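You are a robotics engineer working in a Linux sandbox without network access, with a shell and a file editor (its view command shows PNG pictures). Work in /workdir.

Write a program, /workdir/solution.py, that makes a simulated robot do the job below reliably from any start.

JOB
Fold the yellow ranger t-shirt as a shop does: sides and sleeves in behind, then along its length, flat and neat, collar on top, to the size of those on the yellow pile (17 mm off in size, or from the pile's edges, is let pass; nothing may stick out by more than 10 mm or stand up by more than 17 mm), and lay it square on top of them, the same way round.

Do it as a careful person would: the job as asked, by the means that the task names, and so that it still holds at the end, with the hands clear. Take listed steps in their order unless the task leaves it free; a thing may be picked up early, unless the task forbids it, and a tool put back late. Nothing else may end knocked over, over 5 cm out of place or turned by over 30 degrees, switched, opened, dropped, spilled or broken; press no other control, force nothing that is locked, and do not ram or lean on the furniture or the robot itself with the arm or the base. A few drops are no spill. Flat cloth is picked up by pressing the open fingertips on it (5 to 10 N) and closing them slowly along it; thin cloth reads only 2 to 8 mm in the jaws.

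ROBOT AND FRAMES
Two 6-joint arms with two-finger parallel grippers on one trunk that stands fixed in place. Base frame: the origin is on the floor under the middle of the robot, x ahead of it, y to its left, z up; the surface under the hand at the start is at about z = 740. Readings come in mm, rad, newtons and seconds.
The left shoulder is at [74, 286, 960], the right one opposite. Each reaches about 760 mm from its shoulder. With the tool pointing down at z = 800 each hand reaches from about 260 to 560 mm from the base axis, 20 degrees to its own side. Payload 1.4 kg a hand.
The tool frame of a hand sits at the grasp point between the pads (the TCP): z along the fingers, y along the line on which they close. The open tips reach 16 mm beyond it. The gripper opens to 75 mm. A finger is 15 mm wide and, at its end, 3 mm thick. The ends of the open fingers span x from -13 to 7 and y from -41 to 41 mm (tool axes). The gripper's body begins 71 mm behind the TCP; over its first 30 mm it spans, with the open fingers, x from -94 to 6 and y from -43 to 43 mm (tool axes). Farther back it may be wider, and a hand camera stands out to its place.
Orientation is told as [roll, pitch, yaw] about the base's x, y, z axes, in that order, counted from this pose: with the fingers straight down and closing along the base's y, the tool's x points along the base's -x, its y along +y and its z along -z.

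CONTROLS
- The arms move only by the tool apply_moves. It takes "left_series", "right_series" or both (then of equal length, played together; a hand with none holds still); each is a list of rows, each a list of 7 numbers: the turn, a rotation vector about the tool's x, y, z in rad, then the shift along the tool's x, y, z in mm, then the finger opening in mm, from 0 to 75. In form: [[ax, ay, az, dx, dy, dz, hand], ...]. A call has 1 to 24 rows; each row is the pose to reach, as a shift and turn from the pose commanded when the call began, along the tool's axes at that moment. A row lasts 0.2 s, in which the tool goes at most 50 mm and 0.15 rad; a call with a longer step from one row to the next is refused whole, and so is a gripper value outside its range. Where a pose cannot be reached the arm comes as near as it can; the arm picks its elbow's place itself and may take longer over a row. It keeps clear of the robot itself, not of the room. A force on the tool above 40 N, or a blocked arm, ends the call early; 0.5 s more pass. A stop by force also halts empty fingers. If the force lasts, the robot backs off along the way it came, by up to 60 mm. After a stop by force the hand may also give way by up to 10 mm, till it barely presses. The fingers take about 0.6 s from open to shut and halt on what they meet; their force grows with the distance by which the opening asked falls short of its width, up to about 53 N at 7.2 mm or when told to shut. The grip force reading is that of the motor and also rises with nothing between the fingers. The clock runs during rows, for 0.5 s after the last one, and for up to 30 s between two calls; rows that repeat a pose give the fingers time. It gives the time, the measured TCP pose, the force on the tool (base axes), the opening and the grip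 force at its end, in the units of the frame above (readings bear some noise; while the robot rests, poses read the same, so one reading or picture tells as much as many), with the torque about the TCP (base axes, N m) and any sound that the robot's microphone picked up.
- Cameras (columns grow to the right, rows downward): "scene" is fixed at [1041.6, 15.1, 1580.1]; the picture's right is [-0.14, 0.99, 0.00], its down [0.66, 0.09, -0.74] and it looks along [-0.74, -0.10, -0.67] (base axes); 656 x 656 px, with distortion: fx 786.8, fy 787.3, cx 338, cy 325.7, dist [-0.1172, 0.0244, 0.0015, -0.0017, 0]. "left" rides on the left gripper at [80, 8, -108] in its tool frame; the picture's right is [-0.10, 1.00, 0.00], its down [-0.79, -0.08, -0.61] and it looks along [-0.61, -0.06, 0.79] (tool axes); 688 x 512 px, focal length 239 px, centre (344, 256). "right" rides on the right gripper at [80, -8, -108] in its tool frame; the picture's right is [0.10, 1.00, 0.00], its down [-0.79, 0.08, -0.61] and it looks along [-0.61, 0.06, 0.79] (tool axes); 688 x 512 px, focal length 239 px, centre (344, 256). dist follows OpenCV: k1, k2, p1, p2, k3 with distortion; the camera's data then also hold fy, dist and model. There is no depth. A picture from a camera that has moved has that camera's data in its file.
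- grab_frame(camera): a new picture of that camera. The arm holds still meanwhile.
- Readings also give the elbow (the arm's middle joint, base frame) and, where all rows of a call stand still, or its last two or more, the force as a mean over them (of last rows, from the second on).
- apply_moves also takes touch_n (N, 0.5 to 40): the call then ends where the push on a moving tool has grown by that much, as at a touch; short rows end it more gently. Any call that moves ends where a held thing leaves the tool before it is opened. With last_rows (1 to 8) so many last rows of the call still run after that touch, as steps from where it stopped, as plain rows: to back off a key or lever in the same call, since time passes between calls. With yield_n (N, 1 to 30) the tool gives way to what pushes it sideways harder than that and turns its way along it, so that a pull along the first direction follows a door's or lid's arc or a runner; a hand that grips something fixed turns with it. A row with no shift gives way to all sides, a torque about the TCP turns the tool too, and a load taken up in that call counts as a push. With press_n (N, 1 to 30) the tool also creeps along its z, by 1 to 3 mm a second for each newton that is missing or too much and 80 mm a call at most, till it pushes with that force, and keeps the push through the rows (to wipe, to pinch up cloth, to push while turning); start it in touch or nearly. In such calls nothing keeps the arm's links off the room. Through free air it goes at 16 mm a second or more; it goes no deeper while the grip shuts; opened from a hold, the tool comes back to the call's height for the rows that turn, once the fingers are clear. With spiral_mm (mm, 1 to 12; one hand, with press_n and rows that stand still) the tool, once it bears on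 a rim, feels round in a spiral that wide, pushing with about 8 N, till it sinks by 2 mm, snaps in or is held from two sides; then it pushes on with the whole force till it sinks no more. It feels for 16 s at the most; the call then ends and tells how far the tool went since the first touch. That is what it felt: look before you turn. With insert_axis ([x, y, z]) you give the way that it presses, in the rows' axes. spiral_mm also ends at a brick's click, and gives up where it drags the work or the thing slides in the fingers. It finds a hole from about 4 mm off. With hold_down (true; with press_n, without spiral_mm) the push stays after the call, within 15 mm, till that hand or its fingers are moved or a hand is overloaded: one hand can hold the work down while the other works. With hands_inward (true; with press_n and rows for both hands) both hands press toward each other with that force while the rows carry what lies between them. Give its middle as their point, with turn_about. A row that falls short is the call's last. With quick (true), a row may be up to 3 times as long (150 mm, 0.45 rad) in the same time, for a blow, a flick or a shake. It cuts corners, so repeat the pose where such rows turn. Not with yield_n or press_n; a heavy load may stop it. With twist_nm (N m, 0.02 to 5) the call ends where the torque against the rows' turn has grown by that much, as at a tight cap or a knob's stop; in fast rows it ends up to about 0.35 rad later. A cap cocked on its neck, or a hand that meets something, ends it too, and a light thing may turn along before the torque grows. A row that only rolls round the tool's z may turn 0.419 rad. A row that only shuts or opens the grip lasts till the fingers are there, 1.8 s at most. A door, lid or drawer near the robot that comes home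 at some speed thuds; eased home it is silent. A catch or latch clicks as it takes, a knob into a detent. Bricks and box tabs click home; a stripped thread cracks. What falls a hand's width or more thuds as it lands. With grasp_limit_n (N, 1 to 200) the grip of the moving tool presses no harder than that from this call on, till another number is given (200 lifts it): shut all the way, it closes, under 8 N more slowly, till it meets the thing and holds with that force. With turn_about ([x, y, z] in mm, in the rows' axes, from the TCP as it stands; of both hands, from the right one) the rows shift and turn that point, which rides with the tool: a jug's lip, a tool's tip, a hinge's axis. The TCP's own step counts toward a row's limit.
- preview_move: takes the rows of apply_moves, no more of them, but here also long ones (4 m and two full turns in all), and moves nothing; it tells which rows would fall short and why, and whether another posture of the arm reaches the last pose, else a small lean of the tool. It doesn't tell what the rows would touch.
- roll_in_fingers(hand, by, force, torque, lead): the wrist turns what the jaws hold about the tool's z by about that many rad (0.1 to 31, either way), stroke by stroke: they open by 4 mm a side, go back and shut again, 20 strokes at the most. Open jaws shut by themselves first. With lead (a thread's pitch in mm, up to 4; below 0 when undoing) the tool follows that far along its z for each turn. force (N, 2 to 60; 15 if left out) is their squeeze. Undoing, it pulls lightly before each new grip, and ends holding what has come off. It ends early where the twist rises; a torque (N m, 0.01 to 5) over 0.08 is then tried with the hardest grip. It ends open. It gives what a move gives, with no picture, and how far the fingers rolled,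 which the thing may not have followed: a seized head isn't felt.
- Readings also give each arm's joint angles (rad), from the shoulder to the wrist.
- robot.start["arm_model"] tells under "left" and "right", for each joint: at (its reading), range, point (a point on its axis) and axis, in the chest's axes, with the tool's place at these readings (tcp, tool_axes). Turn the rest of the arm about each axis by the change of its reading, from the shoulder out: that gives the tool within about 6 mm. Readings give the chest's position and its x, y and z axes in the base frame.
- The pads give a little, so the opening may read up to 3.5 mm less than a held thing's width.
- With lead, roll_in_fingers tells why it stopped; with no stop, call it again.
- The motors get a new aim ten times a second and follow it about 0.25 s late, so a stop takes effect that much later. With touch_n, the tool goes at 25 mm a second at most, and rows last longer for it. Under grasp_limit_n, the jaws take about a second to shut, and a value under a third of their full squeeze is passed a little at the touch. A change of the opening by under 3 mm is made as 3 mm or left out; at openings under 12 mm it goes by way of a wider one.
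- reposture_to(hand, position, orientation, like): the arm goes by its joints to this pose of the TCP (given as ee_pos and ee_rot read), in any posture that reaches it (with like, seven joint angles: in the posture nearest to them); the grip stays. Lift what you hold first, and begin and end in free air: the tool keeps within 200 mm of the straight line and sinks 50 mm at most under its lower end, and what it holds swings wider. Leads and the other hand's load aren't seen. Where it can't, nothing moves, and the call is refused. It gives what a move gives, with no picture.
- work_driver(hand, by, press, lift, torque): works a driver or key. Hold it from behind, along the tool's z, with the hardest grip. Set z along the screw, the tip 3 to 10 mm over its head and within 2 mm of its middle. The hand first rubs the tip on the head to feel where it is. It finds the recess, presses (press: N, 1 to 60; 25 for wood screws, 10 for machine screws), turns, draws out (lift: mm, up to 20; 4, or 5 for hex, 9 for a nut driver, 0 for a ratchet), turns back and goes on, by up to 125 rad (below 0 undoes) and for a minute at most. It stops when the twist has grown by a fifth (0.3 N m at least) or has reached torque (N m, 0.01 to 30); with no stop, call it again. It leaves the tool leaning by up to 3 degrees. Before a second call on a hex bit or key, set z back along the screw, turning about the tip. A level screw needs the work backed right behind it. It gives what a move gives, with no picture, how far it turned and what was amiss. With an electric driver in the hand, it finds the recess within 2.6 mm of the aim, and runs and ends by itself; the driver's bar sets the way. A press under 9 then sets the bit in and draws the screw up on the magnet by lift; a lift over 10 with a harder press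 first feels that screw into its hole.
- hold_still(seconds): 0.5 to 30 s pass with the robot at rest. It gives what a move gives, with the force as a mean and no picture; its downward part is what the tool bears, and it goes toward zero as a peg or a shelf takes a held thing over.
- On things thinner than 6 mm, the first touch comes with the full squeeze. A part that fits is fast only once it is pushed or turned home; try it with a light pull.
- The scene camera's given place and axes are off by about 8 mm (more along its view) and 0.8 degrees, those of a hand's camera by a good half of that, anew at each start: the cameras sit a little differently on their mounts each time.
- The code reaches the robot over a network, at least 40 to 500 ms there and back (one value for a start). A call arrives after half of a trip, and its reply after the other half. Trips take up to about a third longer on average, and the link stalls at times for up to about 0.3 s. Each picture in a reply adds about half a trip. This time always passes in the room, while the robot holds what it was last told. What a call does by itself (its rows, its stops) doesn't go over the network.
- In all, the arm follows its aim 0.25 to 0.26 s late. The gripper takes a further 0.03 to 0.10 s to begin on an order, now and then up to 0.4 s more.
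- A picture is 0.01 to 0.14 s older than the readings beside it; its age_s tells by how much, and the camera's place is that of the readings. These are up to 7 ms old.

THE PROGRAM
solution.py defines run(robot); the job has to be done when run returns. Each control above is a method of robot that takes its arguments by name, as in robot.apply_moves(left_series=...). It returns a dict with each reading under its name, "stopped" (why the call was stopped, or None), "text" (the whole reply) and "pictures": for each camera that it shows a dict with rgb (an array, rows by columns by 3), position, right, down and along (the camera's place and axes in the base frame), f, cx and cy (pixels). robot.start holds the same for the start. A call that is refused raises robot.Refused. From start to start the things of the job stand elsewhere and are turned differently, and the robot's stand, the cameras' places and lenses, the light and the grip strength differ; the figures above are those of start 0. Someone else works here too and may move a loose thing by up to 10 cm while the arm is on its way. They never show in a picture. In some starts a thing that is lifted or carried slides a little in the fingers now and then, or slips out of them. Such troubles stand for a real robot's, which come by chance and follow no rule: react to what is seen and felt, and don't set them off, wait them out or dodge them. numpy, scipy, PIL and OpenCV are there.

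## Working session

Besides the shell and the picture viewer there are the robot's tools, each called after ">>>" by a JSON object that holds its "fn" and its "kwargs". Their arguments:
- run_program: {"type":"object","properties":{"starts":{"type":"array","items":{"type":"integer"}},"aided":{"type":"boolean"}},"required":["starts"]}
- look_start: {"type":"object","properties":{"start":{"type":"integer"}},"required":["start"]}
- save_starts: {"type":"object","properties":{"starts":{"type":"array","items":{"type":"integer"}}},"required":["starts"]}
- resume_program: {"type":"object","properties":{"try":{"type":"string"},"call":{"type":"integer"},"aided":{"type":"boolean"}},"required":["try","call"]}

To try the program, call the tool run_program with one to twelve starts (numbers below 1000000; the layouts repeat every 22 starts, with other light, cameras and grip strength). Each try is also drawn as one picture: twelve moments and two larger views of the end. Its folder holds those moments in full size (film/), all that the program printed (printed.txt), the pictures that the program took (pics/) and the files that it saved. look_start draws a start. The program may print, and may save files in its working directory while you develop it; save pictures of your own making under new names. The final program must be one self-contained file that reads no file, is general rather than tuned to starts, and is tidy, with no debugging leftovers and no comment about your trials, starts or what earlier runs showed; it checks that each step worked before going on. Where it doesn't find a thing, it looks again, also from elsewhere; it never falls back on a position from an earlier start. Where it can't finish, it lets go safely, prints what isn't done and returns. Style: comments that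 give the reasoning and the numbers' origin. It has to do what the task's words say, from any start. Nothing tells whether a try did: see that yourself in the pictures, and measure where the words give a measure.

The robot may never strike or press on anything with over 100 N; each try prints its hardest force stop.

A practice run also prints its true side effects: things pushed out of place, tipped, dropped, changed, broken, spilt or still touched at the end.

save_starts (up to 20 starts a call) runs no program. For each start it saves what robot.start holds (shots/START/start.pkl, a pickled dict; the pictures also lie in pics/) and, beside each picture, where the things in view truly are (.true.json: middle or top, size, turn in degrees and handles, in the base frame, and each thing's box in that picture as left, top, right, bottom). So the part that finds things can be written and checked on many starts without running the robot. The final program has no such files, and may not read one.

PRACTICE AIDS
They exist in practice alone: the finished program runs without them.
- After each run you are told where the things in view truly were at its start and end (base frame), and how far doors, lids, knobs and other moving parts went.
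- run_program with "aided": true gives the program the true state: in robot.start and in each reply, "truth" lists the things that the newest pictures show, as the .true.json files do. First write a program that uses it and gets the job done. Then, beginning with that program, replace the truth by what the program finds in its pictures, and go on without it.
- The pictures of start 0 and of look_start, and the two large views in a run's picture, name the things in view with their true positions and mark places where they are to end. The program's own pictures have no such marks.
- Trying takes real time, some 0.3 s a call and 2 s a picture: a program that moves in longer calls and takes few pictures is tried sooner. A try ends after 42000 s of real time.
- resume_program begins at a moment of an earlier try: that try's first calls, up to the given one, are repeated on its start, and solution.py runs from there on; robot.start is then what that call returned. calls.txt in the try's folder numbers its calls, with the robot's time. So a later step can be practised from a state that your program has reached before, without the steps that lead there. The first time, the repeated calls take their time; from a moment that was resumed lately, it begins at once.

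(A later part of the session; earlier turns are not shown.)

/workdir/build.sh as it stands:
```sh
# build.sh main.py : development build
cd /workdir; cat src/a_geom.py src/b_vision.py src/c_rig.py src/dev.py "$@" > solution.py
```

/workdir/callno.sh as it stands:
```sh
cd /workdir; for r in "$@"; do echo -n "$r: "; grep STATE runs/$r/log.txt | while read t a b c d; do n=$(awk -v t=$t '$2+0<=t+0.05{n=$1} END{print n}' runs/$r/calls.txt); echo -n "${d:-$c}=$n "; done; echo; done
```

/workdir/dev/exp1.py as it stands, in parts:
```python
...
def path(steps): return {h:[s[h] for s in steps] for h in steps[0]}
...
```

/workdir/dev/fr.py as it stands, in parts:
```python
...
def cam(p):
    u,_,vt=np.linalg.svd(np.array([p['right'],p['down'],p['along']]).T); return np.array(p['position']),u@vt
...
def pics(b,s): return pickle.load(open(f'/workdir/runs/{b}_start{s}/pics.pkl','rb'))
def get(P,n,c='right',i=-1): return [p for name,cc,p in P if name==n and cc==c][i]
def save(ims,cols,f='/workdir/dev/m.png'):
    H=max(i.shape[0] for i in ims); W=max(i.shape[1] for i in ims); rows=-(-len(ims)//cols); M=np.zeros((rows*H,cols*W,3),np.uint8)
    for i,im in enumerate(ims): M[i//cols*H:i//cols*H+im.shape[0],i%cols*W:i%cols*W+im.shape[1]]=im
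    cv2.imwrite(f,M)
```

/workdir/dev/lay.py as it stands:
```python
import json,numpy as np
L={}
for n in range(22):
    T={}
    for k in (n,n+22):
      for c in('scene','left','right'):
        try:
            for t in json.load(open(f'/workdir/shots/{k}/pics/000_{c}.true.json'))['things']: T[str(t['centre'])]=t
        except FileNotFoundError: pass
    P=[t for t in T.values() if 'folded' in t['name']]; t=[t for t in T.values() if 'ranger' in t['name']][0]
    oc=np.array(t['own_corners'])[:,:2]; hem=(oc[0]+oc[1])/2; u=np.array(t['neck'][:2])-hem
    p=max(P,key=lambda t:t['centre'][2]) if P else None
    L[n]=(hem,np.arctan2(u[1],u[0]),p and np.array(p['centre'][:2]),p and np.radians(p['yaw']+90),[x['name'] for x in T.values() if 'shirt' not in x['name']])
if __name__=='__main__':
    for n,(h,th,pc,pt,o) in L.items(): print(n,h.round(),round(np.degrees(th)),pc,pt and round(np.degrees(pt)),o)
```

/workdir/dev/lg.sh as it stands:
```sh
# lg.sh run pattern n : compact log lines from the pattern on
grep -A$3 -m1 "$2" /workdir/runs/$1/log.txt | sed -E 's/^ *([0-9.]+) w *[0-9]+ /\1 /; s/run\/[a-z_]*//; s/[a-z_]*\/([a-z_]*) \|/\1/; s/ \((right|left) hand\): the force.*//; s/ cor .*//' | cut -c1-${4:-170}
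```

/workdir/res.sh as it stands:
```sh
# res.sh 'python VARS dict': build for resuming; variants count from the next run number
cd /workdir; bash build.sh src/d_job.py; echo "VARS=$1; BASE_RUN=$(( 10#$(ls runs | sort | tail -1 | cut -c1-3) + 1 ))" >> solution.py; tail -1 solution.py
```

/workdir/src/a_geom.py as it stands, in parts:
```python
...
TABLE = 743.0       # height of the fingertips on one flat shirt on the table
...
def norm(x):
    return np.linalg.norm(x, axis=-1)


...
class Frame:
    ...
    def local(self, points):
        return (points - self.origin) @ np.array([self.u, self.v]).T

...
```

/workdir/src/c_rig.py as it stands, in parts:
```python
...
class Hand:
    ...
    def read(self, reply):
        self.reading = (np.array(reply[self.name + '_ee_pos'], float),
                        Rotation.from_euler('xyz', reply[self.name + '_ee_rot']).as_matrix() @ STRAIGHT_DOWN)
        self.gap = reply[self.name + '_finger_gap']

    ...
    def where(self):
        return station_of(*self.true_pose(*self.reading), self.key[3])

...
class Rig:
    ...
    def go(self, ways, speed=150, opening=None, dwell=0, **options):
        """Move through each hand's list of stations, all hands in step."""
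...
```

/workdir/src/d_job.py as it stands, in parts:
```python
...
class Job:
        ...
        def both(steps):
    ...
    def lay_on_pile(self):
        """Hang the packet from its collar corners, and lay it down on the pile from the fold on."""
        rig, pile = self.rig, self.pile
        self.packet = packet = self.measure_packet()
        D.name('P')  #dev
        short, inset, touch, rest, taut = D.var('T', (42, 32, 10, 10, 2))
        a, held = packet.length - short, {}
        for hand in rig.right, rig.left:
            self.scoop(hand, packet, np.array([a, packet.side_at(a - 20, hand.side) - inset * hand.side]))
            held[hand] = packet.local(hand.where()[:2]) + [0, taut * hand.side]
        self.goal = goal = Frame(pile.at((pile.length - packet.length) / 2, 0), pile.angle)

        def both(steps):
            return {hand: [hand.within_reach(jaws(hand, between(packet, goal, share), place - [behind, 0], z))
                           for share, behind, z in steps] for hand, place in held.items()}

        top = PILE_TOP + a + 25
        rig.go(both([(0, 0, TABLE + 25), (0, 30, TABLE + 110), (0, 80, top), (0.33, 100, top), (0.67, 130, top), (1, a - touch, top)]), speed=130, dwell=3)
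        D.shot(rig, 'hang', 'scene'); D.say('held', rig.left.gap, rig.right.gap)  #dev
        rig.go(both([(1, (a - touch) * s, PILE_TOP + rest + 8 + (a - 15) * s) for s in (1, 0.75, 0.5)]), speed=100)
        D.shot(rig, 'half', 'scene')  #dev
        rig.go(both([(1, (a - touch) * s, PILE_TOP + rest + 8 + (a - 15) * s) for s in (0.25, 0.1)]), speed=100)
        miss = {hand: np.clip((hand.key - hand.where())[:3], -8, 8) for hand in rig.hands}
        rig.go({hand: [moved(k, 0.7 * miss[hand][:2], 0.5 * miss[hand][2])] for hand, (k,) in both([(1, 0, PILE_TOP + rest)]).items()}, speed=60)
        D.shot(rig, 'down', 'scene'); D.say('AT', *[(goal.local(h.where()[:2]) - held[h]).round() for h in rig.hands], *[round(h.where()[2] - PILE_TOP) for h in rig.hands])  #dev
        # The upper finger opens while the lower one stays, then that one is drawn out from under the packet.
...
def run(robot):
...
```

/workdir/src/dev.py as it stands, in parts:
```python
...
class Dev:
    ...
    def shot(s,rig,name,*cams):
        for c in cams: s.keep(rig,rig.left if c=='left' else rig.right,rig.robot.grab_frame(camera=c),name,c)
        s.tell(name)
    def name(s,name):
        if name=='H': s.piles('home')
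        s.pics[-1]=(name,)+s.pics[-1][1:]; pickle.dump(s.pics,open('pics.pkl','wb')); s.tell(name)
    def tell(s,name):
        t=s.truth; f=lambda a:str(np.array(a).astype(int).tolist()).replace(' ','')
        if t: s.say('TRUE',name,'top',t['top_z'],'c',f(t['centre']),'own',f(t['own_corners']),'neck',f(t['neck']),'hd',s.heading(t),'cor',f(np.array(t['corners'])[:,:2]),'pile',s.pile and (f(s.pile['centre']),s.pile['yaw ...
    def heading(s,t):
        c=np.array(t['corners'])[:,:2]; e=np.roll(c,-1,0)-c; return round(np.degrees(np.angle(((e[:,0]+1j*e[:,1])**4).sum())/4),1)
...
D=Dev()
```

```bash
cd /workdir; bash dev/lg.sh 034_start4282 RESUMED 120 200; cat dev/e.py; ls runs/034_start4282 runs/034_start4282/film
```

```text
0.0 RESUMED /workdir/runs/028_start4282/state_lay_on_pile.pkl
140.1 STATE bring_pile_near
141.8 jump l 305,430,1007 e 5,0,-3 F 2,1,0 g 30.1  
143.4 jump r 353,-283,1034 e 4,3,-2 F 5,0,4 g 30.4  
144.8 find_pile r 351,-284,1034 e 3,2,-2 F 1,1,0 g 74.9  
144.8 pile search (400,-292 -174.0) 0.7326449751853943 [ 369.17241379 -291.35714286]
144.8 pile (285,-304 5.5) 214 x 178 [85.  5.]
146.7 jump r 360,-23,1046 e 0,-1,2 F -8,-6,-8 g 74.9  
146.7 packet (349,56 0.2) 215 x 194
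146.7 PILE home (406,-279 4.0) (6, -3, 3) (-6, -7, 2)
146.7 TRUE H top 781.0 c [446,60,753] own [[535,104,746],[520,27,750],[478,74,751],[467,16,756]] neck [558,70,742] hd 4.1
146.7 DOCK (391,-294 5.5) (391,-294 5.5) shift 34
148.8 jump r 307,-431,1009 e 7,-1,-1 F 6,-1,3 g 74.9  
150.3 jump l 453,97,808 e -4,-5,3 F -7,3,-1 g 30.1  
151.6 touch_down l 457,95,773 e 0,-7,8 F 2,-2,0 g 74.9  
153.2 touch_down l 458,97,748 e 2,-5,15 F 3,-4,5 g 74.9  
154.2 touch_down l 458,97,748 e 1,-5,10 F 1,-1,3 g 74.9  
155.5 slide_packet l 460,135,748 e 4,-11,10 F 6,-6,5 g 74.9  
156.8 slide_packet l 458,137,809 e -3,2,-9 F 0,0,-3 g 74.9  
158.4 jump l 305,432,1009 e 5,2,-1 F 4,1,2 g 74.9  
158.4 PILE dock (406,-279 4.0) (6, -3, 3) (-6, -7, 2)
158.4 STATE lay_on_pile
160.0 jump r 375,7,1037 e -1,-1,2 F -8,-7,-7 g 74.9  
160.0 packet (352,96 -1.2) 215 x 199
160.0 TRUE P top 779.0 c [448,96,753] own [[536,140,746],[521,61,750],[479,108,750],[468,52,756]] neck [559,104,742] hd 3.4
162.1 jump r 500,-13,837 e 6,1,10 F 2,0,3 g 74.9  
163.7 touch_down r 496,-15,784 e 3,0,6 F -1,0,3 g 59.8  
165.1 touch_down r 493,-15,765 e -1,0,9 F -3,-2,5 g 59.8  
166.0 touch_down r 494,-15,765 e 0,-1,1 F -2,-1,-1 g 59.8  
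166.0 TOUCH -3.0
167.0 skim r 492,-15,765 e -2,0,-7 F 0,1,-4 g 59.8  
168.0 skim r 492,-15,768 e -2,0,-7 F 1,1,-3 g 59.8  
169.3 skim r 503,-5,778 e 1,-1,6 F -3,-2,2 g 59.8  
170.7 skim r 511,5,770 e 1,-2,8 F -3,-2,2 g 59.8  
172.1 skim r 518,17,766 e 0,-1,7 F -4,-3,2 g 59.8  
173.3 skim r 527,27,765 e 1,-2,6 F -7,-4,4 g 59.8  
174.7 skim r 535,39,766 e 1,-1,6 F -6,-3,2 g 59.8  
176.6 scoop r 529,33,754 e 5,7,11 F 0,0,2 g 5.2  
176.6 PINCH right T op 60 gap 5.2 at [178. -59.] plan [173. -66.]
178.2 jump l 502,202,834 e 4,2,6 F 0,1,4 g 74.9  
179.3 touch_down l 502,202,782 e 4,3,4 F -1,0,3 g 59.8  
180.7 touch_down l 500,201,765 e 2,2,9 F -4,2,6 g 59.8  
181.7 touch_down l 500,202,766 e 2,2,1 F 3,1,-1 g 59.8  
181.7 TOUCH -2.6
182.6 skim l 499,202,767 e 1,2,-6 F 4,0,-4 g 59.8  
183.9 skim l 501,191,768 e -5,2,-3 F 1,2,-2 g 59.8  
185.2 skim l 509,178,773 e -5,1,2 F -3,1,2 g 59.8  
186.6 skim l 517,167,770 e -4,1,4 F -3,1,2 g 59.8  
187.9 skim l 526,155,768 e -3,1,5 F -5,0,2 g 59.8  
189.2 skim l 535,146,768 e -2,3,6 F -4,1,4 g 59.8  
191.2 scoop l 531,154,752 e 4,-3,9 F 0,-1,2 g 6.6  
191.2 PINCH left T op 60 gap 6.6 at [177.  63.] plan [173.  65.]
196.7  | r 329,-291,996 e -1,1,-4 F 1,0,0 g 5.2 | l 319,-162,997 e -1,5,-3 F -2,6,-2 g 6.6  
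198.8  | r 303,-363,997 e -2,1,-3 F -1,4,-2 g 5.2 | l 291,-236,999 e -1,2,-1 F -1,6,-1 g 6.6  
198.8 TRUE hang top 1016.0 c [270,-298,949] own [[320,-256,961],[308,-324,976],[282,-285,951],[257,-340,960]] neck [335,-285,952] hd 6.4
198.8 held 6.6 5.2
201.3  | r 382,-359,899 e -4,-3,0 F -6,4,0 g 5.2 | l 370,-227,896 e -3,4,-3 F -4,5,1 g 6.6  
201.3 TRUE half top 921.0 c [340,-293,855] own [[398,-248,861],[384,-319,879],[355,-280,855],[332,-335,867]] neck [413,-280,855] hd 7.1
203.5  | r 447,-353,836 e -4,-3,0 F -5,4,2 g 5.2 | l 434,-224,837 e -4,1,1 F -6,6,2 g 6.6  
204.9  | r 465,-348,816 e -5,-2,4 F -5,2,2 g 5.2 | l 453,-228,822 e -5,-4,10 F -4,2,3 g 6.6  
204.9 TRUE down top 848.0 c [394,-289,819] own [[472,-251,804],[450,-312,809],[400,-280,814],[397,-328,839]] neck [478,-285,804] hd 6.1
204.9 AT [-2. -5.] [-2.  1.] 20 14
206.7  | r 469,-338,818 e -5,1,-6 F 0,-2,-1 g 38.1 | l 459,-233,832 e -4,-3,8 F -5,5,2 g 37.4  
208.7  | r 433,-404,878 e -2,5,-6 F 0,1,-3 g 38.1 | l 412,-172,880 e 1,-2,-4 F 4,-6,-4 g 37.4  
208.7 STATE square_up
210.5 jump l 301,431,1005 e 1,1,-5 F -1,-1,-3 g 37.4  
212.2 jump r 331,-236,1040 e 4,3,-1 F 2,0,2 g 38.1  
213.6 measure_placed r 330,-237,1040 e 3,2,-1 F 1,0,1 g 74.9  
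213.6 TRUE one top 846.0 c [392,-287,819] own [[470,-245,804],[456,-302,812],[400,-277,814],[397,-327,838]] neck [483,-280,804] hd 7.1
213.6 REL nose [17.  1.] neck [194.  -3.] turn 1.1 size 196 170 top 846.0
215.4 jump r 439,-371,865 e -3,-4,1 F -9,0,-1 g 74.9  
221.1  | r 309,-276,853 e 3,-4,-1 F 2,0,-1 g 14.3  
226.1  | r 423,-211,843 e -3,1,-11 F 0,1,-3 g 14.3  
227.4 jump r 330,-236,1042 e 3,3,2 F 1,0,1 g 14.3  
229.2 measure_placed r 329,-238,1041 e 2,2,0 F 1,0,1 g 74.9  
229.2 TRUE pat top 844.0 c [392,-287,817] own [[470,-246,804],[456,-302,812],[400,-277,814],[397,-328,836]] neck [484,-281,804] hd 6.5
229.2 REL nose [15.  1.] neck [195.  -4.] turn 0.5 size 200 168 top 844.0
229.2 STATE put_pile_back
230.6 jump r 329,-238,1041 e 2,2,0 F 1,1,1 g 74.9  
230.6 TRUE end top 844.0 c [392,-287,817] own [[470,-246,804],[456,-302,812],[400,-277,814],[397,-328,836]] neck [484,-281,804] hd 6.5
230.6 REL nose [15.  1.] neck [195.  -4.] turn 0.5 size 200 168 top 844.0
230.6 PILE end (406,-279 4.0) (6, -3, 3) (-6, -7, 2)
import sys,glob,re; sys.path.insert(0,'/workdir/dev')
from fr import *
# e.py cols res name batch[:start] ... : last view of that name in the frame of the pile's true final pose
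cols,res,name=int(sys.argv[1]),float(sys.argv[2]),sys.argv[3]; ims=[]; R=[]
for a in sys.argv[4:]: R+=[a.split(':')] if ':' in a else [(a,d.split('start')[1]) for d in sorted(glob.glob(f'/workdir/runs/{a}_start*'))]
for b,s in R:
    P=pics(b,s); T=open(f'/workdir/runs/{b}_start{s}/log.txt').read()
    for nm in name.split(','):
        try: p=get(P,nm)
        except IndexError: continue
        if nm=='H': x,y,t=map(float,re.findall(r'packet \((-?\d+),(-?\d+) (\S+)\)',T)[-1]); th=np.radians(t); o=np.array([x,y])+110*np.array([np.cos(th),np.sin(th)]); z=755
        else: x,y,t=map(float,re.findall(r"pile \('\[(-?\d+),(-?\d+),\d+\]', (\S+)\)",T)[-1]); o,th,z=(x,y),np.radians(t),816
        im=inframe(p,o,th,z,(-145,145),(-125,125),res,1000)
        cv2.rectangle(im,(int((125-94.5)/res),int((145-114.5)/res)),(int((125+94.5)/res),int((145+114.5)/res)),(255,0,0),1)
        cv2.putText(im,f'{b} {s} {nm}',(3,12),0,0.45,(0,0,255),1); ims.append(im)
save(ims,cols)
runs/034_start4282:
calls.txt
film
film.png
log.txt
pics
pics.pkl
printed.txt
solution.py
state_bring_pile_near.pkl
state_lay_on_pile.pkl
state_put_pile_back.pkl
state_square_up.pkl

runs/034_start4282/film:
00_0s.png
01_16s.png
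02_37s.png
03_60s.png
04_78s.png
05_96s.png
06_108s.png
07_129s.png
08_153s.png
09_181s.png
10_202s.png
11_231s.png
```

View /workdir/runs/034_start4282/film.png

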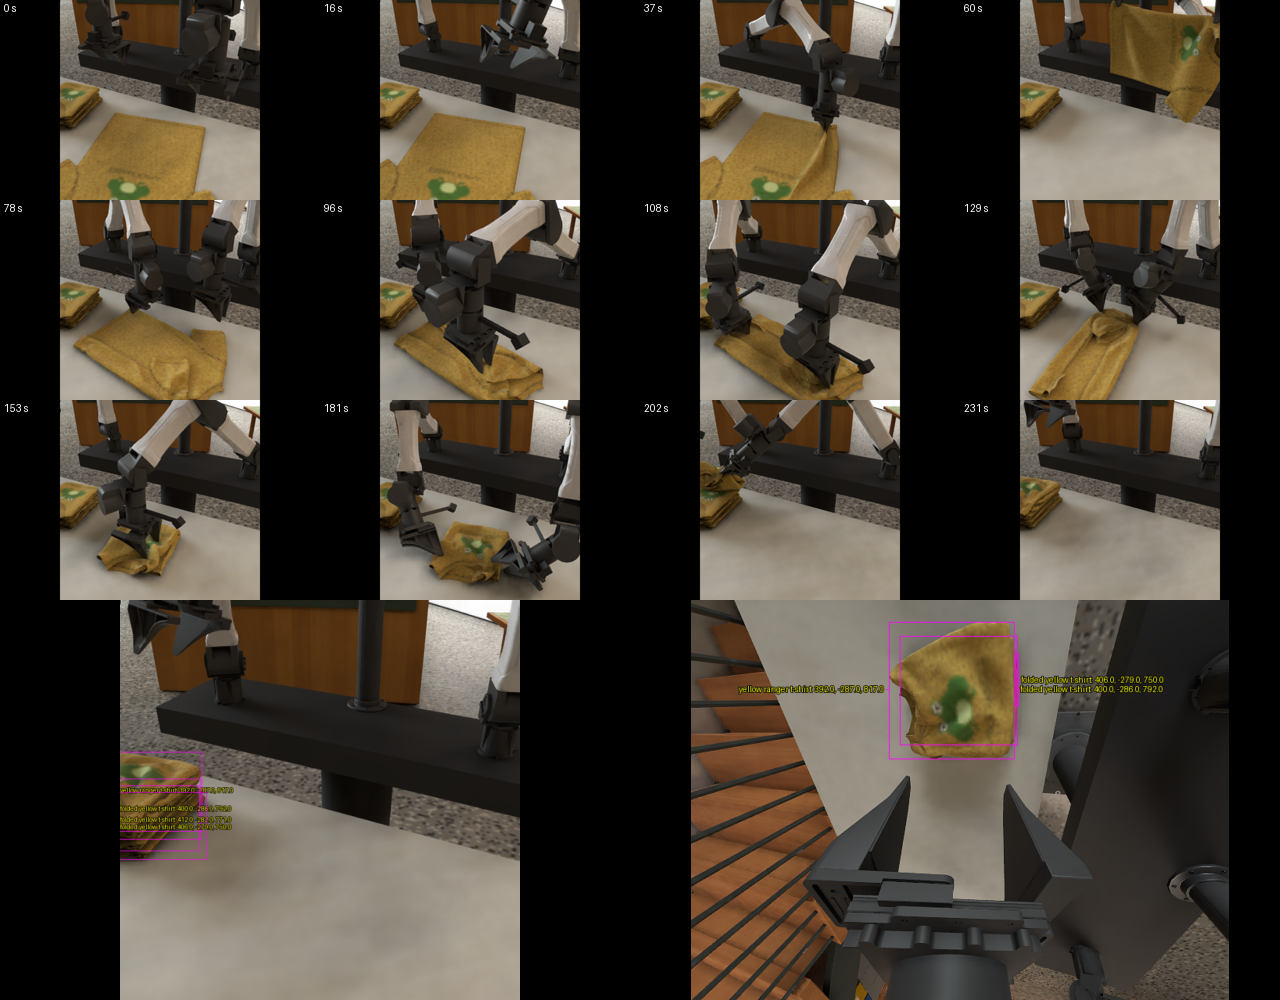

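```bash
cd /workdir && python dev/e.py 4 0.8 H,P,one,end 034 ; cat dev/fr.py
```

```text
import sys,pickle,numpy as np,cv2
sys.path.insert(0,'/workdir/dev')
def cam(p):
    u,_,vt=np.linalg.svd(np.array([p['right'],p['down'],p['along']]).T); return np.array(p['position']),u@vt
def inframe(p,o,th,z,ar,br,res=1.0,step=50):
    a,b=np.meshgrid(np.arange(ar[1],ar[0],-res),np.arange(br[1],br[0],-res),indexing='ij'); u=np.array([np.cos(th),np.sin(th)])
    c,R=cam(p); Q=(np.stack([o[0]+a*u[0]-b*u[1],o[1]+a*u[1]+b*u[0],np.full_like(a,z)],-1)-c)@R; w=np.maximum(Q[...,2],1)
    im=cv2.remap(np.ascontiguousarray(p['rgb'][...,::-1]),(Q[...,0]/w*p['f']+p['cx']).astype(np.float32),(Q[...,1]/w*p['f']+p['cy']).astype(np.float32),cv2.INTER_CUBIC)
    for ga in range(-100,600,step):
        for gb in range(-300,301,step): cv2.drawMarker(im,(int((br[1]-gb)/res),int((ar[1]-ga)/res)),(255,0,0) if ga%100 else (0,0,255),cv2.MARKER_CROSS,5,1)
    return im
def pics(b,s): return pickle.load(open(f'/workdir/runs/{b}_start{s}/pics.pkl','rb'))
def get(P,n,c='right',i=-1): return [p for name,cc,p in P if name==n and cc==c][i]
def save(ims,cols,f='/workdir/dev/m.png'):
    H=max(i.shape[0] for i in ims); W=max(i.shape[1] for i in ims); rows=-(-len(ims)//cols); M=np.zeros((rows*H,cols*W,3),np.uint8)
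    for i,im in enumerate(ims): M[i//cols*H:i//cols*H+im.shape[0],i%cols*W:i%cols*W+im.shape[1]]=im
    cv2.imwrite(f,M)
```

View /workdir/dev/m.png

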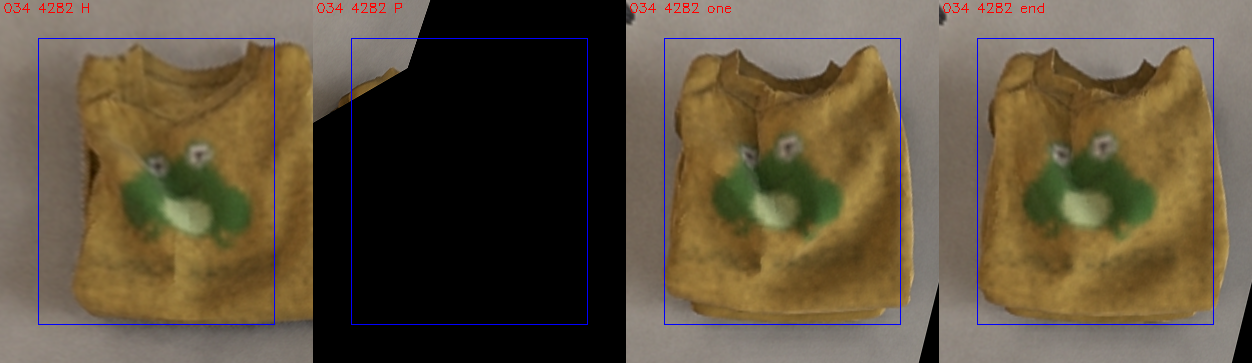

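```bash
cd /workdir && cat > dev/sc.py <<'E'
import sys,re; sys.path.insert(0,'/workdir/dev')
from fr import *
# sc.py cols names batch:start ... : scene crops round the truth of the shirt
cols=int(sys.argv[1]); ims=[]
for a in sys.argv[3:]:
    b,s=a.split(':'); P=pics(b,s)
    for nm in sys.argv[2].split(','):
        try: p=get(P,nm,'scene')
        except IndexError: continue
        t=[t for t in p['truth'] if 'ranger' in t['name']]
        c,R=cam(p); q=(np.array(t[0]['centre'])-c)@R if t else np.array([0,0,1]); x,y=(q[:2]/q[2]*p['f']+[p['cx'],p['cy']]).astype(int)
        im=cv2.copyMakeBorder(p['rgb'][...,::-1],200,200,200,200,0)[y+200-110:y+200+110,x+200-110:x+200+110]
        im=cv2.resize(im,None,fx=2,fy=2,interpolation=cv2.INTER_CUBIC); im=np.clip(im*1.5,0,255).astype(np.uint8); cv2.putText(im,f'{b} {s} {nm}',(3,12),0,0.45,(0,0,255),1); ims.append(im)
save(ims,cols)
E
python dev/sc.py 3 hang,half,down 034:4282
```

```text
(no output)
```

View /workdir/dev/m.png

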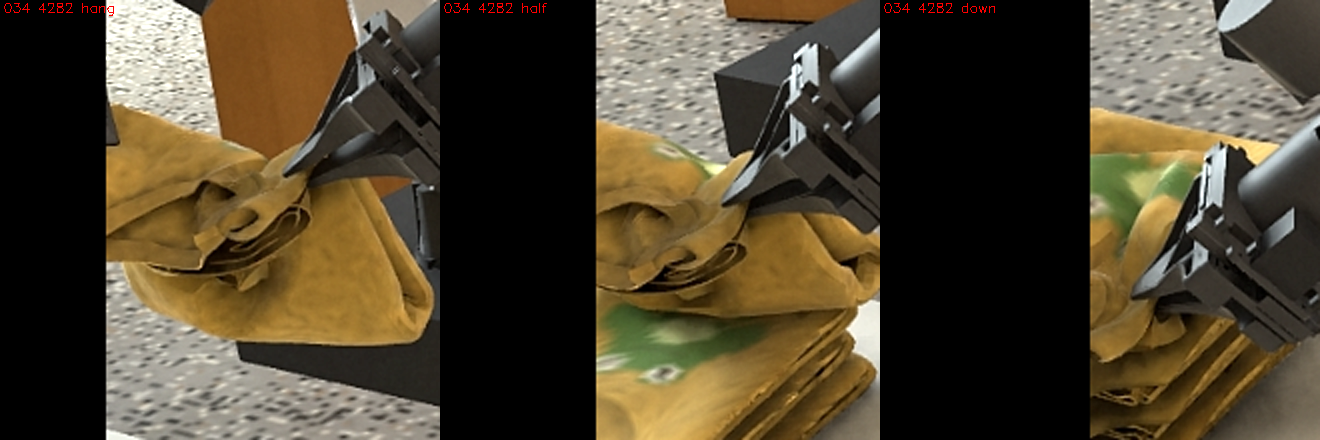

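```bash
cd /workdir && python -c "
import cv2,numpy as np
a=[cv2.imread('runs/034_start4282/film/%s.png'%n) for n in ('08_153s','09_181s')]
print(a[0].shape)
h,w=a[0].shape[:2]
cv2.imwrite('dev/m.png',np.hstack([cv2.resize(np.clip(x[h//2:,w//10:w*8//10]*1.4,0,255).astype(np.uint8),(700,500),interpolation=cv2.INTER_CUBIC) for x in a]))
"; grep -h "TRUE" runs/034_start4282/log.txt | sed 's/.*TRUE//; s/own.*neck/neck/; s/pile.*//'; cat src/hybrid.py | head -30
```

```text
(400, 640, 3)
 H top 781.0 c [446,60,753] neck [558,70,742] hd 4.1 cor [[348,-38],[558,-22],[526,164],[353,152]] 
 P top 779.0 c [448,96,753] neck [559,104,742] hd 3.4 cor [[348,-1],[558,11],[529,200],[355,189]] 
 hang top 1016.0 c [270,-298,949] neck [335,-285,952] hd 6.4 cor [[234,-393],[350,-364],[334,-215],[212,-210]] 
 half top 921.0 c [340,-293,855] neck [413,-280,855] hd 7.1 cor [[288,-392],[429,-358],[410,-205],[264,-206]] 
 dneck [478,-285,804] hd 6.1 cor [[315,-391],[510,-341],[493,-206],[306,-201]] 
 one top 846.0 c [392,-287,819] neck [483,-280,804] hd 7.1 cor [[313,-391],[512,-344],[490,-196],[300,-201]] 
 pat top 844.0 c [392,-287,817] neck [484,-281,804] hd 6.5 cor [[311,-389],[512,-345],[493,-198],[297,-202]] 
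 end top 844.0 c [392,-287,817] neck [484,-281,804] hd 6.5 cor [[311,-389],[512,-345],[493,-198],[297,-202]] 

import inspect
L={0: ([200.0, -104.0], 0.08295010039229771, [354.0, -588.0], -0.5235987755982988), 1: ([267.5, -91.0], 0.20394026441881735, [363.0, -487.0], 0.5061454830783556), 2: ([181.5, -16.0], -0.0990963082313135, [347.0, -488.0], -0.4363323129985824), 3: ([211.5, 91.0], -0.13392066508383849, [442.0, -307.0], 0.3141592653589793), 4: ([189.5, -96.5], 0.021860728719970076, [298.0, -412.0], -0.03490658503988659), 5: ([223.5, 20.0], -0.20168544096232538, [331.0, -508.0], 0.2617993877991494), 6: ([175.0, -5.5], 0.031095964064645785, [380.0, -442.0], -0.4014257279586958), 7: ([295.0, -111.0], 0.25837819612682483, [412.0, -484.0], -0.20943951023931956), 8: ([262.5, 21.5], 0.1304968970325195, [352.0, -470.0], 0.08726646259971647), 9: ([267.0, 45.0], -0.28969157124515965, None, None), 10: ([311.5, -70.0], -0.17820622443698445, [392.0, -473.0], -0.2617993877991494), 11: ([289.0, 31.0], 0.2729199640683971, [376.0, -345.0], -0.19198621771937624), 12: ([198.0, 123.0], -0.05524327298990124, [441.0, -367.0], -0.08726646259971647), 13: ([269.0, -31.5], 0.19355550644143407, [450.0, -385.0], -0.017453292519943295), 14: ([310.0, 49.5], 0.19355550644143407, [400.0, -286.0], 0.10471975511965978), 15: ([186.5, -146.5], 0.04484907684335138, [389.0, -618.0], 0.33161255787892263), 16: ([251.5, 86.0], 0.18315279702821238, [401.0, -419.0], -0.10471975511965978), 17: ([222.0, 24.0], -0.07147158754764404, [420.0, -480.0], 0.22689280275926285), 18: ([219.5, -58.0], 0.2820917090861256, [343.0, -402.0], 0.19198621771937624), 19: ([310.0, -32.0], -0.08524327350864742, [500.0, -491.0], -0.5585053606381855), 20: ([283.0, -216.5], 0.45129620419896227, [494.0, -552.0], -0.22689280275926285), 21: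 ([183.0, 62.0], 0.05294586241737243, [362.0, -335.0], -0.15707963267948966)}
class Fake:
    class Refused(Exception): pass
    def __init__(s,M,n,start):
        s.start=start
        s.M=M;  s.lay=L[n]; s.r=dict(s.start); s.R0=M['STRAIGHT_DOWN']
        s.P={h:(np.array(s.r[h+'_ee_pos']),Rotation.from_euler('xyz',s.r[h+'_ee_rot']).as_matrix()@s.R0) for h in('left','right')}; s.mount={}
        for h,(p,R) in s.P.items(): c,A=M['camera_pose'](s.start['pictures'][h]); s.mount[h]=(R.T@(c-p),R.T@A)
    def out(s):
        for h,(p,R) in s.P.items(): s.r[h+'_ee_pos']=(p+[0,0,max(0,743-(p+R@s.M['TIPS'])[2])]).tolist(); s.r[h+'_ee_rot']=Rotation.from_matrix(R@s.R0).as_euler('xyz').tolist()
        return dict(s.r)
    def reposture_to(s,hand,position,orientation,like): s.P[hand]=(np.array(position),Rotation.from_euler('xyz',orientation).as_matrix()@s.R0); s.r['t']+=1.5; s.r[hand+'_joint angles']=like; return s.out()
    def apply_moves(s,**kw):
        for h in('left','right'):
            rows=kw.get(h+'_series')
            if rows:
                a=np.array([[0]*7]+rows); assert len(rows)<=24; T=s.M['turn']
                assert np.linalg.norm(np.diff(a[:,3:6],axis=0),axis=1).max()<=50,'step'
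                w=max(np.linalg.norm(s.M['turn_vector'](T(x[:3]).T@T(y[:3]))) for x,y in zip(a,a[1:])); assert w<=0.15,('turn',w)
                p,R=s.P[h]; s.P[h]=(p+R@a[-1,3:6],R@T(a[-1,:3])); n=len(rows); s.r[h+'_finger_gap']=max(4,rows[-1][6])
                if 'insert_axis' in kw and n==3: s.P[h]=(s.P[h][0]+30*R@kw['insert_axis'],s.P[h][1])
        s.r['t']+=n*.2+.8; return s.out()
    def hold_still(s,seconds): return s.out()
    def grab_frame(s,camera):
        M=s.M; F=M['Frame']
        if camera=='scene': return {'pictures':{'scene':s.start['pictures']['scene']}}
        st=inspect.stack(); names=[f.function for f in st]; job=[f.frame.f_locals['self'] for f in st if type(f.frame.f_locals.get('self')).__name__=='Job'][0]
        p,R=s.P[camera]; c=p+R@s.mount[camera][0]; A=R@s.mount[camera][1]
```

View /workdir/dev/m.png

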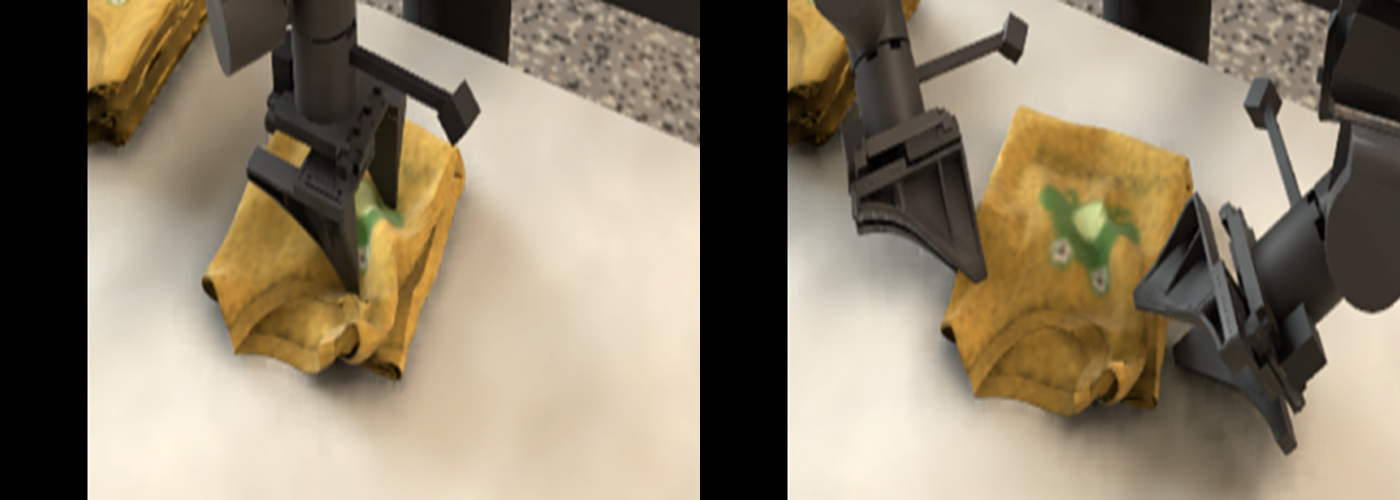

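```bash
cd /workdir && python dev/e.py 6 1.0 H 028 ; for d in runs/028_*; do echo -n "${d##*start} "; grep -h "TRUE [SBRH] \|TRUE laid" $d/log.txt | sed -E 's/.*TRUE (\w+) top ([0-9]+).*/\1 \2/' | tr '\n' ' '; grep -h "^.*side " $d/log.txt | head -1 | sed -E 's/.*side (-?1).*/side \1/' | tr '\n' ' '; grep -h "packet (" $d/log.txt | head -1 | sed 's/.*packet//'; done
```

```text
4158 S 768 B 785 R 779 side 1 4165 S 766 B 783 R 775 laid 791 H 770 side 1  (334,-24 0.6) 227 x 205
4182 S 761 B 767 R 767 laid 791 H 780 side 1  (350,-39 2.6) 211 x 198
4199 S 763 B 774 R 768 laid 788 H 780 side -1  (342,58 -7.5) 204 x 198
4211 S 764 B 764 R 764 laid 790 H 779 side -1  (334,63 -6.5) 210 x 200
4213 S 760 B 763 R 763 laid 788 H 776 side 1  (346,13 3.2) 217 x 193
4228 S 764 B 774 R 773 laid 789 H 780 side 1  (348,-41 2.7) 211 x 188
4244 S 769 B 779 R 779 laid 784 H 782 side 1  (339,-41 -1.2) 218 x 193
4246 S 768 B 769 R 769 laid 798 H 788 side 1  (355,-44 2.0) 215 x 204
4261 S 773 B 771 R 765 laid 779 H 778 side 1  (344,-44 3.3) 214 x 196
4274 S 761 B 764 R 764 laid 794 H 779 side -1  (344,50 -9.0) 206 x 200
4282 S 767 B 769 R 768 laid 801 H 781 side 1  (350,57 -0.0) 215 x 194
```

View /workdir/dev/m.png

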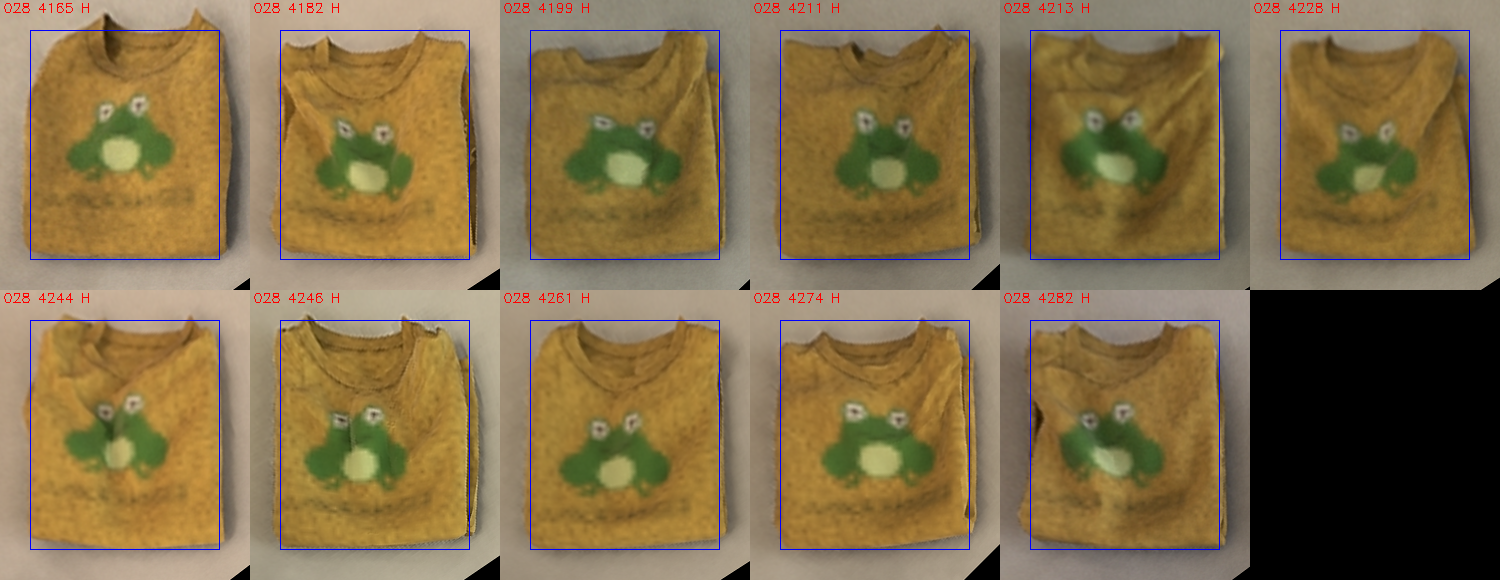

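```bash
cd /workdir && python - <<'E'
s=open('src/d_job.py').read()
s=s.replace("""            held[hand] = packet.local(hand.where()[:2]) + [0, taut * hand.side]
""","""            held[hand] = packet.local(hand.where()[:2]) + [0, taut * hand.side]
            D.shot(rig, 'sc' + hand.name[0], 'scene', hand.name)  #dev
""")
s=s.replace("""        rig.go(both([(0, 0, TABLE + 25), (0, 30, TABLE + 110), (0, 80, top),""","""        rig.go(both([(0, 0, TABLE + 25), (0, 30, TABLE + 110)]), speed=130); D.shot(rig, 'lift', 'scene')  #dev
        rig.go(both([(0, 80, top),""")
open('src/d_job.py','w').write(s)
s=open('src/dev.py').read()
s=s.replace("""'hd',s.heading(t),'cor'""","""'hd',s.heading(t),'sides',f(s.sides(t)),'cor'""")
s=s.replace("""    def heading(s,t):""","""    def sides(s,t):
        c=np.array(t['corners'])[:,:2]; c=np.roll(c,-int(np.argmin(c.sum(1))),0); return norm(np.roll(c,-1,0)-c)
    def heading(s,t):""")
open('src/dev.py','w').write(s)
E
cat dev/hm.py | head -40; bash res.sh "{'T':[(42,32,10,10,2),(30,20,10,10,8)],'STOP':['put_pile_back']}"; cat runs/034_start4282/calls.txt | sed -n 88,104p | cut -c1-100;  bash callno.sh 034_start4282
```

```text
import sys; sys.path.insert(0,'/workdir/dev')
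from fr import *
from lay import L
from scipy import ndimage
def ortho(p,o,th,z,ar,br,res):
    a,b=np.meshgrid(np.arange(ar[1],ar[0],-res),np.arange(br[1],br[0],-res),indexing='ij'); u=np.array([np.cos(th),np.sin(th)])
    c,R=cam(p); Q=(np.stack([o[0]+a*u[0]-b*u[1],o[1]+a*u[1]+b*u[0],np.full_like(a,z)],-1)-c)@R; w=np.maximum(Q[...,2],1)
    return cv2.remap(np.ascontiguousarray(p['rgb'][...,::-1]),(Q[...,0]/w*p['f']+p['cx']).astype(np.float32),(Q[...,1]/w*p['f']+p['cy']).astype(np.float32),cv2.INTER_CUBIC)
def hp(im):
    g=np.log(im[...,1].astype(np.float32)+im[...,2]+8); return cv2.GaussianBlur(g,(0,0),0.8)-cv2.GaussianBlur(g,(0,0),5)
def height(p,q,o,th,z0,z1,ar=(-140,140),br=(-130,130),res=1.0,sig=5):
    zs=np.arange(z0,z1,1.5); G=lambda x:cv2.GaussianBlur(x,(0,0),sig)
    d=(cam(q)[0]-cam(p)[0])[:2]; n=np.array([-d[1],d[0]])/np.linalg.norm(d); best=None
    A=[hp(ortho(p,o,th,z,ar,br,res)) for z in zs]; mid=ortho(p,o,th,zs.mean(),ar,br,res); m=mid[...,0]<0.62*mid[...,1]
    for off in np.arange(-6,6.1,1.0):
        S=[]
        for z,a in zip(zs,A):
            b=hp(ortho(q,np.array(o)+off*n,th,z,ar,br,res)); S.append(G(a*b)/np.sqrt(G(a*a)*G(b*b)+1e-10))
        S=np.array(S); sc=S.max(0)[m].mean()
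        if best is None or sc>best[0]: best=(sc,S,off)
    S=ndimage.gaussian_filter(best[1],(0.7,2,2)); H=zs[S.argmax(0)]; return np.where(m&(S.max(0)>0.35),H,np.nan),mid,best[0],best[2]
def show(H,mid,base,label):
    c=cv2.applyColorMap(np.clip(np.nan_to_num((H-base)/45*255),0,255).astype(np.uint8),cv2.COLORMAP_JET); c[np.isnan(H)]=0
    for i in range(30,H.shape[0]-10,30):
        for j in range(35,H.shape[1]-10,32):
            w=H[i-4:i+5,j-4:j+5]
            if np.isfinite(w).mean()>.5: cv2.putText(c,'%d'%(np.nanmedian(w)-base),(j-8,i+4),0,0.38,(0,0,0),1)
    mid=mid.copy(); cv2.putText(mid,label,(3,12),0,0.45,(0,0,255),1); return np.hstack([mid,c])
if __name__=='__main__':
    ims=[]
    for a in sys.argv[1:]:
        b,s=a.split(':'); P=pics(b,s); l=L[int(s)%22]; o,th=(l[2],l[3]) if l[2] is not None else ((512,-476),0)
        H,mid,sc,off=height(get(P,'end'),get(P,'end2'),o,th,795,860); print(a,round(sc,2),off,np.nanpercentile(H-802,[10,50,90,99]),np.linalg.norm(cam(get(P,'end'))[0]-cam(get(P,'end2'))[0]).round())
        ims.append(show(H,mid,802,a))
    save(ims,2)
VARS={'T':[(42,32,10,10,2),(30,20,10,10,8)],'STOP':['put_pile_back']}; BASE_RUN=35
88 137.0 s apply_moves
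89 137.2 s grab_frame
90 138.5 s apply_moves
91 140.1 s apply_moves
92 141.8 s reposture_to
93 143.4 s reposture_to
94 144.8 s apply_moves
95 145.1 s grab_frame
96 146.7 s reposture_to
97 147.0 s grab_frame
98 148.8 s reposture_to
99 150.3 s reposture_to
100 151.6 s apply_moves
101 153.2 s apply_moves
102 154.2 s apply_moves
103 155.5 s apply_moves
104 156.8 s apply_moves
034_start4282: bring_pile_near=91 lay_on_pile=105 square_up=140 put_pile_back=149 
```

```bash
cd /workdir && bash res.sh "{'T':[(42,32,10,10,2),(30,20,10,10,8)]}"
```

```text
VARS={'T':[(42,32,10,10,2),(30,20,10,10,8)]}; BASE_RUN=35
```

>>> {"fn": "resume_program", "kwargs": {"try": "028_start4282", "call": 91, "aided": true}}

```text
start 4282: the program ran to its end; ended at 233 s after 66 calls; force stops 0; side effects: none; picture: runs/035_start4282/film.png
truly, at the start (base frame, mm): yellow ranger t-shirt middle [537.0, 94.0, 742.0], its own corners (two of the hem, then the upper outer ends) [[278.0, 213.0, 742.0], [342.0, -114.0, 742.0], [698.0, -132.0, 743.0], [601.0, 364.0, 743.0]], the middle of its top edge [736.0, 133.0, 742.0], 100% lying open; folded yellow t-shirt middle [400.0, -286.0, 792.0], turned -84.0 degrees; folded yellow t-shirt middle [412.0, -282.0, 771.0], turned -83.0 degrees; folded yellow t-shirt middle [406.0, -279.0, 750.0], turned -86.0 degrees
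truly, at the end (base frame, mm): yellow ranger t-shirt middle [390.0, -284.0, 817.0], its own corners (two of the hem, then the upper outer ends) [[467.0, -233.0, 804.0], [454.0, -302.0, 811.0], [408.0, -275.0, 819.0], [398.0, -327.0, 832.0]], the middle of its top edge [476.0, -281.0, 804.0], 27% lying open; folded yellow t-shirt middle [400.0, -286.0, 792.0], turned -84.0 degrees; folded yellow t-shirt middle [412.0, -282.0, 771.0], turned -83.0 degrees; folded yellow t-shirt middle [406.0, -279.0, 750.0], turned -86.0 degrees
```

```bash
cd /workdir; cat > dev/q.sh <<'E'
# q.sh run... : compact truth and pinch lines
for r in "$@"; do echo "== $r"; grep -h "TRUE\|PINCH\|REL\|VAR\|stopped\|Failed\|Error\|AT \|PATH\|OUT" /workdir/runs/${r}*/log.txt | sed -E 's/^ *[0-9.]+ w *[0-9]+ //; s/ c \[.* hd / hd /; s/ cor .*//; s/TRUE //' | cut -c1-150; done
E
bash dev/q.sh 035; python dev/sc.py 4 scr,scl,lift,hang 035:4282
```

```text
== 035
H top 781.0 hd 4.1 sides [210,188,173,190]
P top 779.0 hd 3.6 sides [210,190,174,190]
VAR T (42, 32, 10, 10, 2)
PINCH right T op 60 gap 4.2 at [179. -61.] plan [173. -66.]
scr top 779.0 hd 11.1 sides [202,190,174,190]
PINCH left T op 60 gap 5.9 at [179.  62.] plan [173.  65.]
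scl top 786.0 hd -0.8 sides [204,136,182,190]
lift top 868.0 hd -1.8 sides [153,137,143,185]
hang top 1015.0 hd 6.7 sides [118,148,121,185]
half top 918.0 hd 5.4 sides [150,146,146,186]
down top 849.0 hd 5.5 sides [204,136,184,189]
AT [-4. -4.] [-3. -0.] 20 11
one top 846.0 hd 5.7 sides [206,148,194,189]
REL nose [16.  3.] neck [186.  -3.] turn -0.3 size 199 169 top 846.0
pat top 843.0 hd 5.1 sides [208,149,201,187]
REL nose [11.  4.] neck [187.  -3.] turn -0.9 size 204 169 top 843.0
end top 843.0 hd 5.1 sides [208,149,201,187]
REL nose [11.  4.] neck [187.  -3.] turn -0.9 size 204 169 top 843.0
```

View /workdir/dev/m.png

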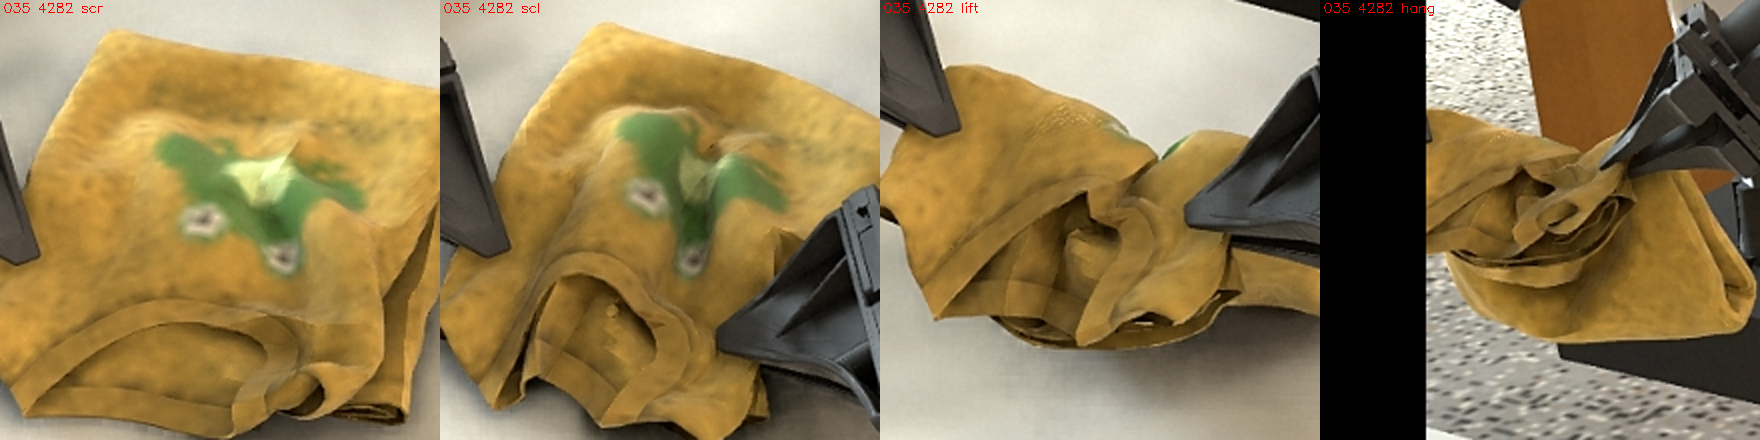

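```bash
cd /workdir; ls runs | cut -c1-3 | uniq -c | tr '\n' ' '; grep -n -A22 "def scoop\|def lay_on_pile" dev/d_job_020.py | head -70; grep -l "scoop.*stopped\|lay_on_pile.*stopped\|skim.*stopped" runs/*/log.txt | tr '\n' ' '
```

```text
      1 002       1 004       4 005       1 006      11 007       1 008      10 009      10 010      10 011       8 012       4 013      12 014      12 015      12 016       1 017      12 018       6 019      12 020       1 021       1 022       1 023      12 024       1 025      12 026      12 027      12 028       6 029       2 030       6 031       5 032       7 033       1 034       1 035 265:    def lay_on_pile(self):
266-        rig, hand = self.rig, self.rig.right
267-        self.find_pile(self.shirt.world(np.array([(-20, 120), (260, 120), (260, -120), (-20, -120)])))
268-        packet, pile = self.measure_packet(), self.pile
269-        D.name('H')  #dev
270-        mode, depth, lift = D.pick(('kite', 45, 0), ('trail', 45, 60), ('nose', 40, 0), ('kite', 60, 0), ('trail', 60, 100), ('kite', 45, 0))
271-        D.say('MODE', mode, depth, lift)
272-        grip = np.array([depth, 0]) if mode == 'nose' else np.array([0, packet.side_at(30, -1)]) + (5 + depth) * unit(rad(40))
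273-        shortfall = (pile.length + 12 - packet.length) / 2
274-        p0, p1 = packet.world(grip), pile.world(grip + [shortfall, 0])
275-        lean = rad(55)
276-
277-        def jaws(xy, z, heading, opening, lean=lean, plain=False):
278-            """The lower fingertip at xy, z."""
279-            w = unit(heading + inward)
280-            k = np.r_[xy, z, heading + inward - np.pi / 2 + roll, w * lean]
281-            c = pose_of(k)[1][:, 1]
282-            k[:3] += c * opening / 2
283-            return k if plain else hand.station(k[:2], k[2], k[3], k[4:])
284-
285-        options = []
286-        for inward in rad([0, 10, 20] if mode == 'nose' else [40, 30, 20, 10, 0]):
287-            depth = grip[0] / np.cos(inward) - 4 * np.sin(2 * inward)
runs/015_start1179/log.txt runs/015_start1333/log.txt runs/018_start2641/log.txt runs/018_start3113/log.txt runs/018_start3182/log.txt runs/020_start3316/log.txt runs/020_start3343/log.txt runs/020_start3354/log.txt runs/020_start3380/log.txt runs/020_start3395/log.txt runs/020_start3429/log.txt runs/020_start3438/log.txt runs/020_start3456/log.txt runs/020_start3488/log.txt runs/020_start3502/log.txt runs/020_start3555/log.txt runs/024_start3608/log.txt runs/024_start3653/log.txt runs/024_start3735/log.txt runs/024_start3802/log.txt runs/026_start3870/log.txt runs/026_start3903/log.txt runs/026_start3917/log.txt runs/026_start3963/log.txt runs/026_start3989/log.txt runs/026_start4043/log.txt runs/027_start4093/log.txt runs/027_start4111/log.txt runs/027_start4116/log.txt runs/027_start4129/log.txt runs/027_start4134/log.txt runs/027_start4146/log.txt runs/028_start4165/log.txt runs/028_start4182/log.txt runs/028_start4211/log.txt runs/028_start4282/log.txt 
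```

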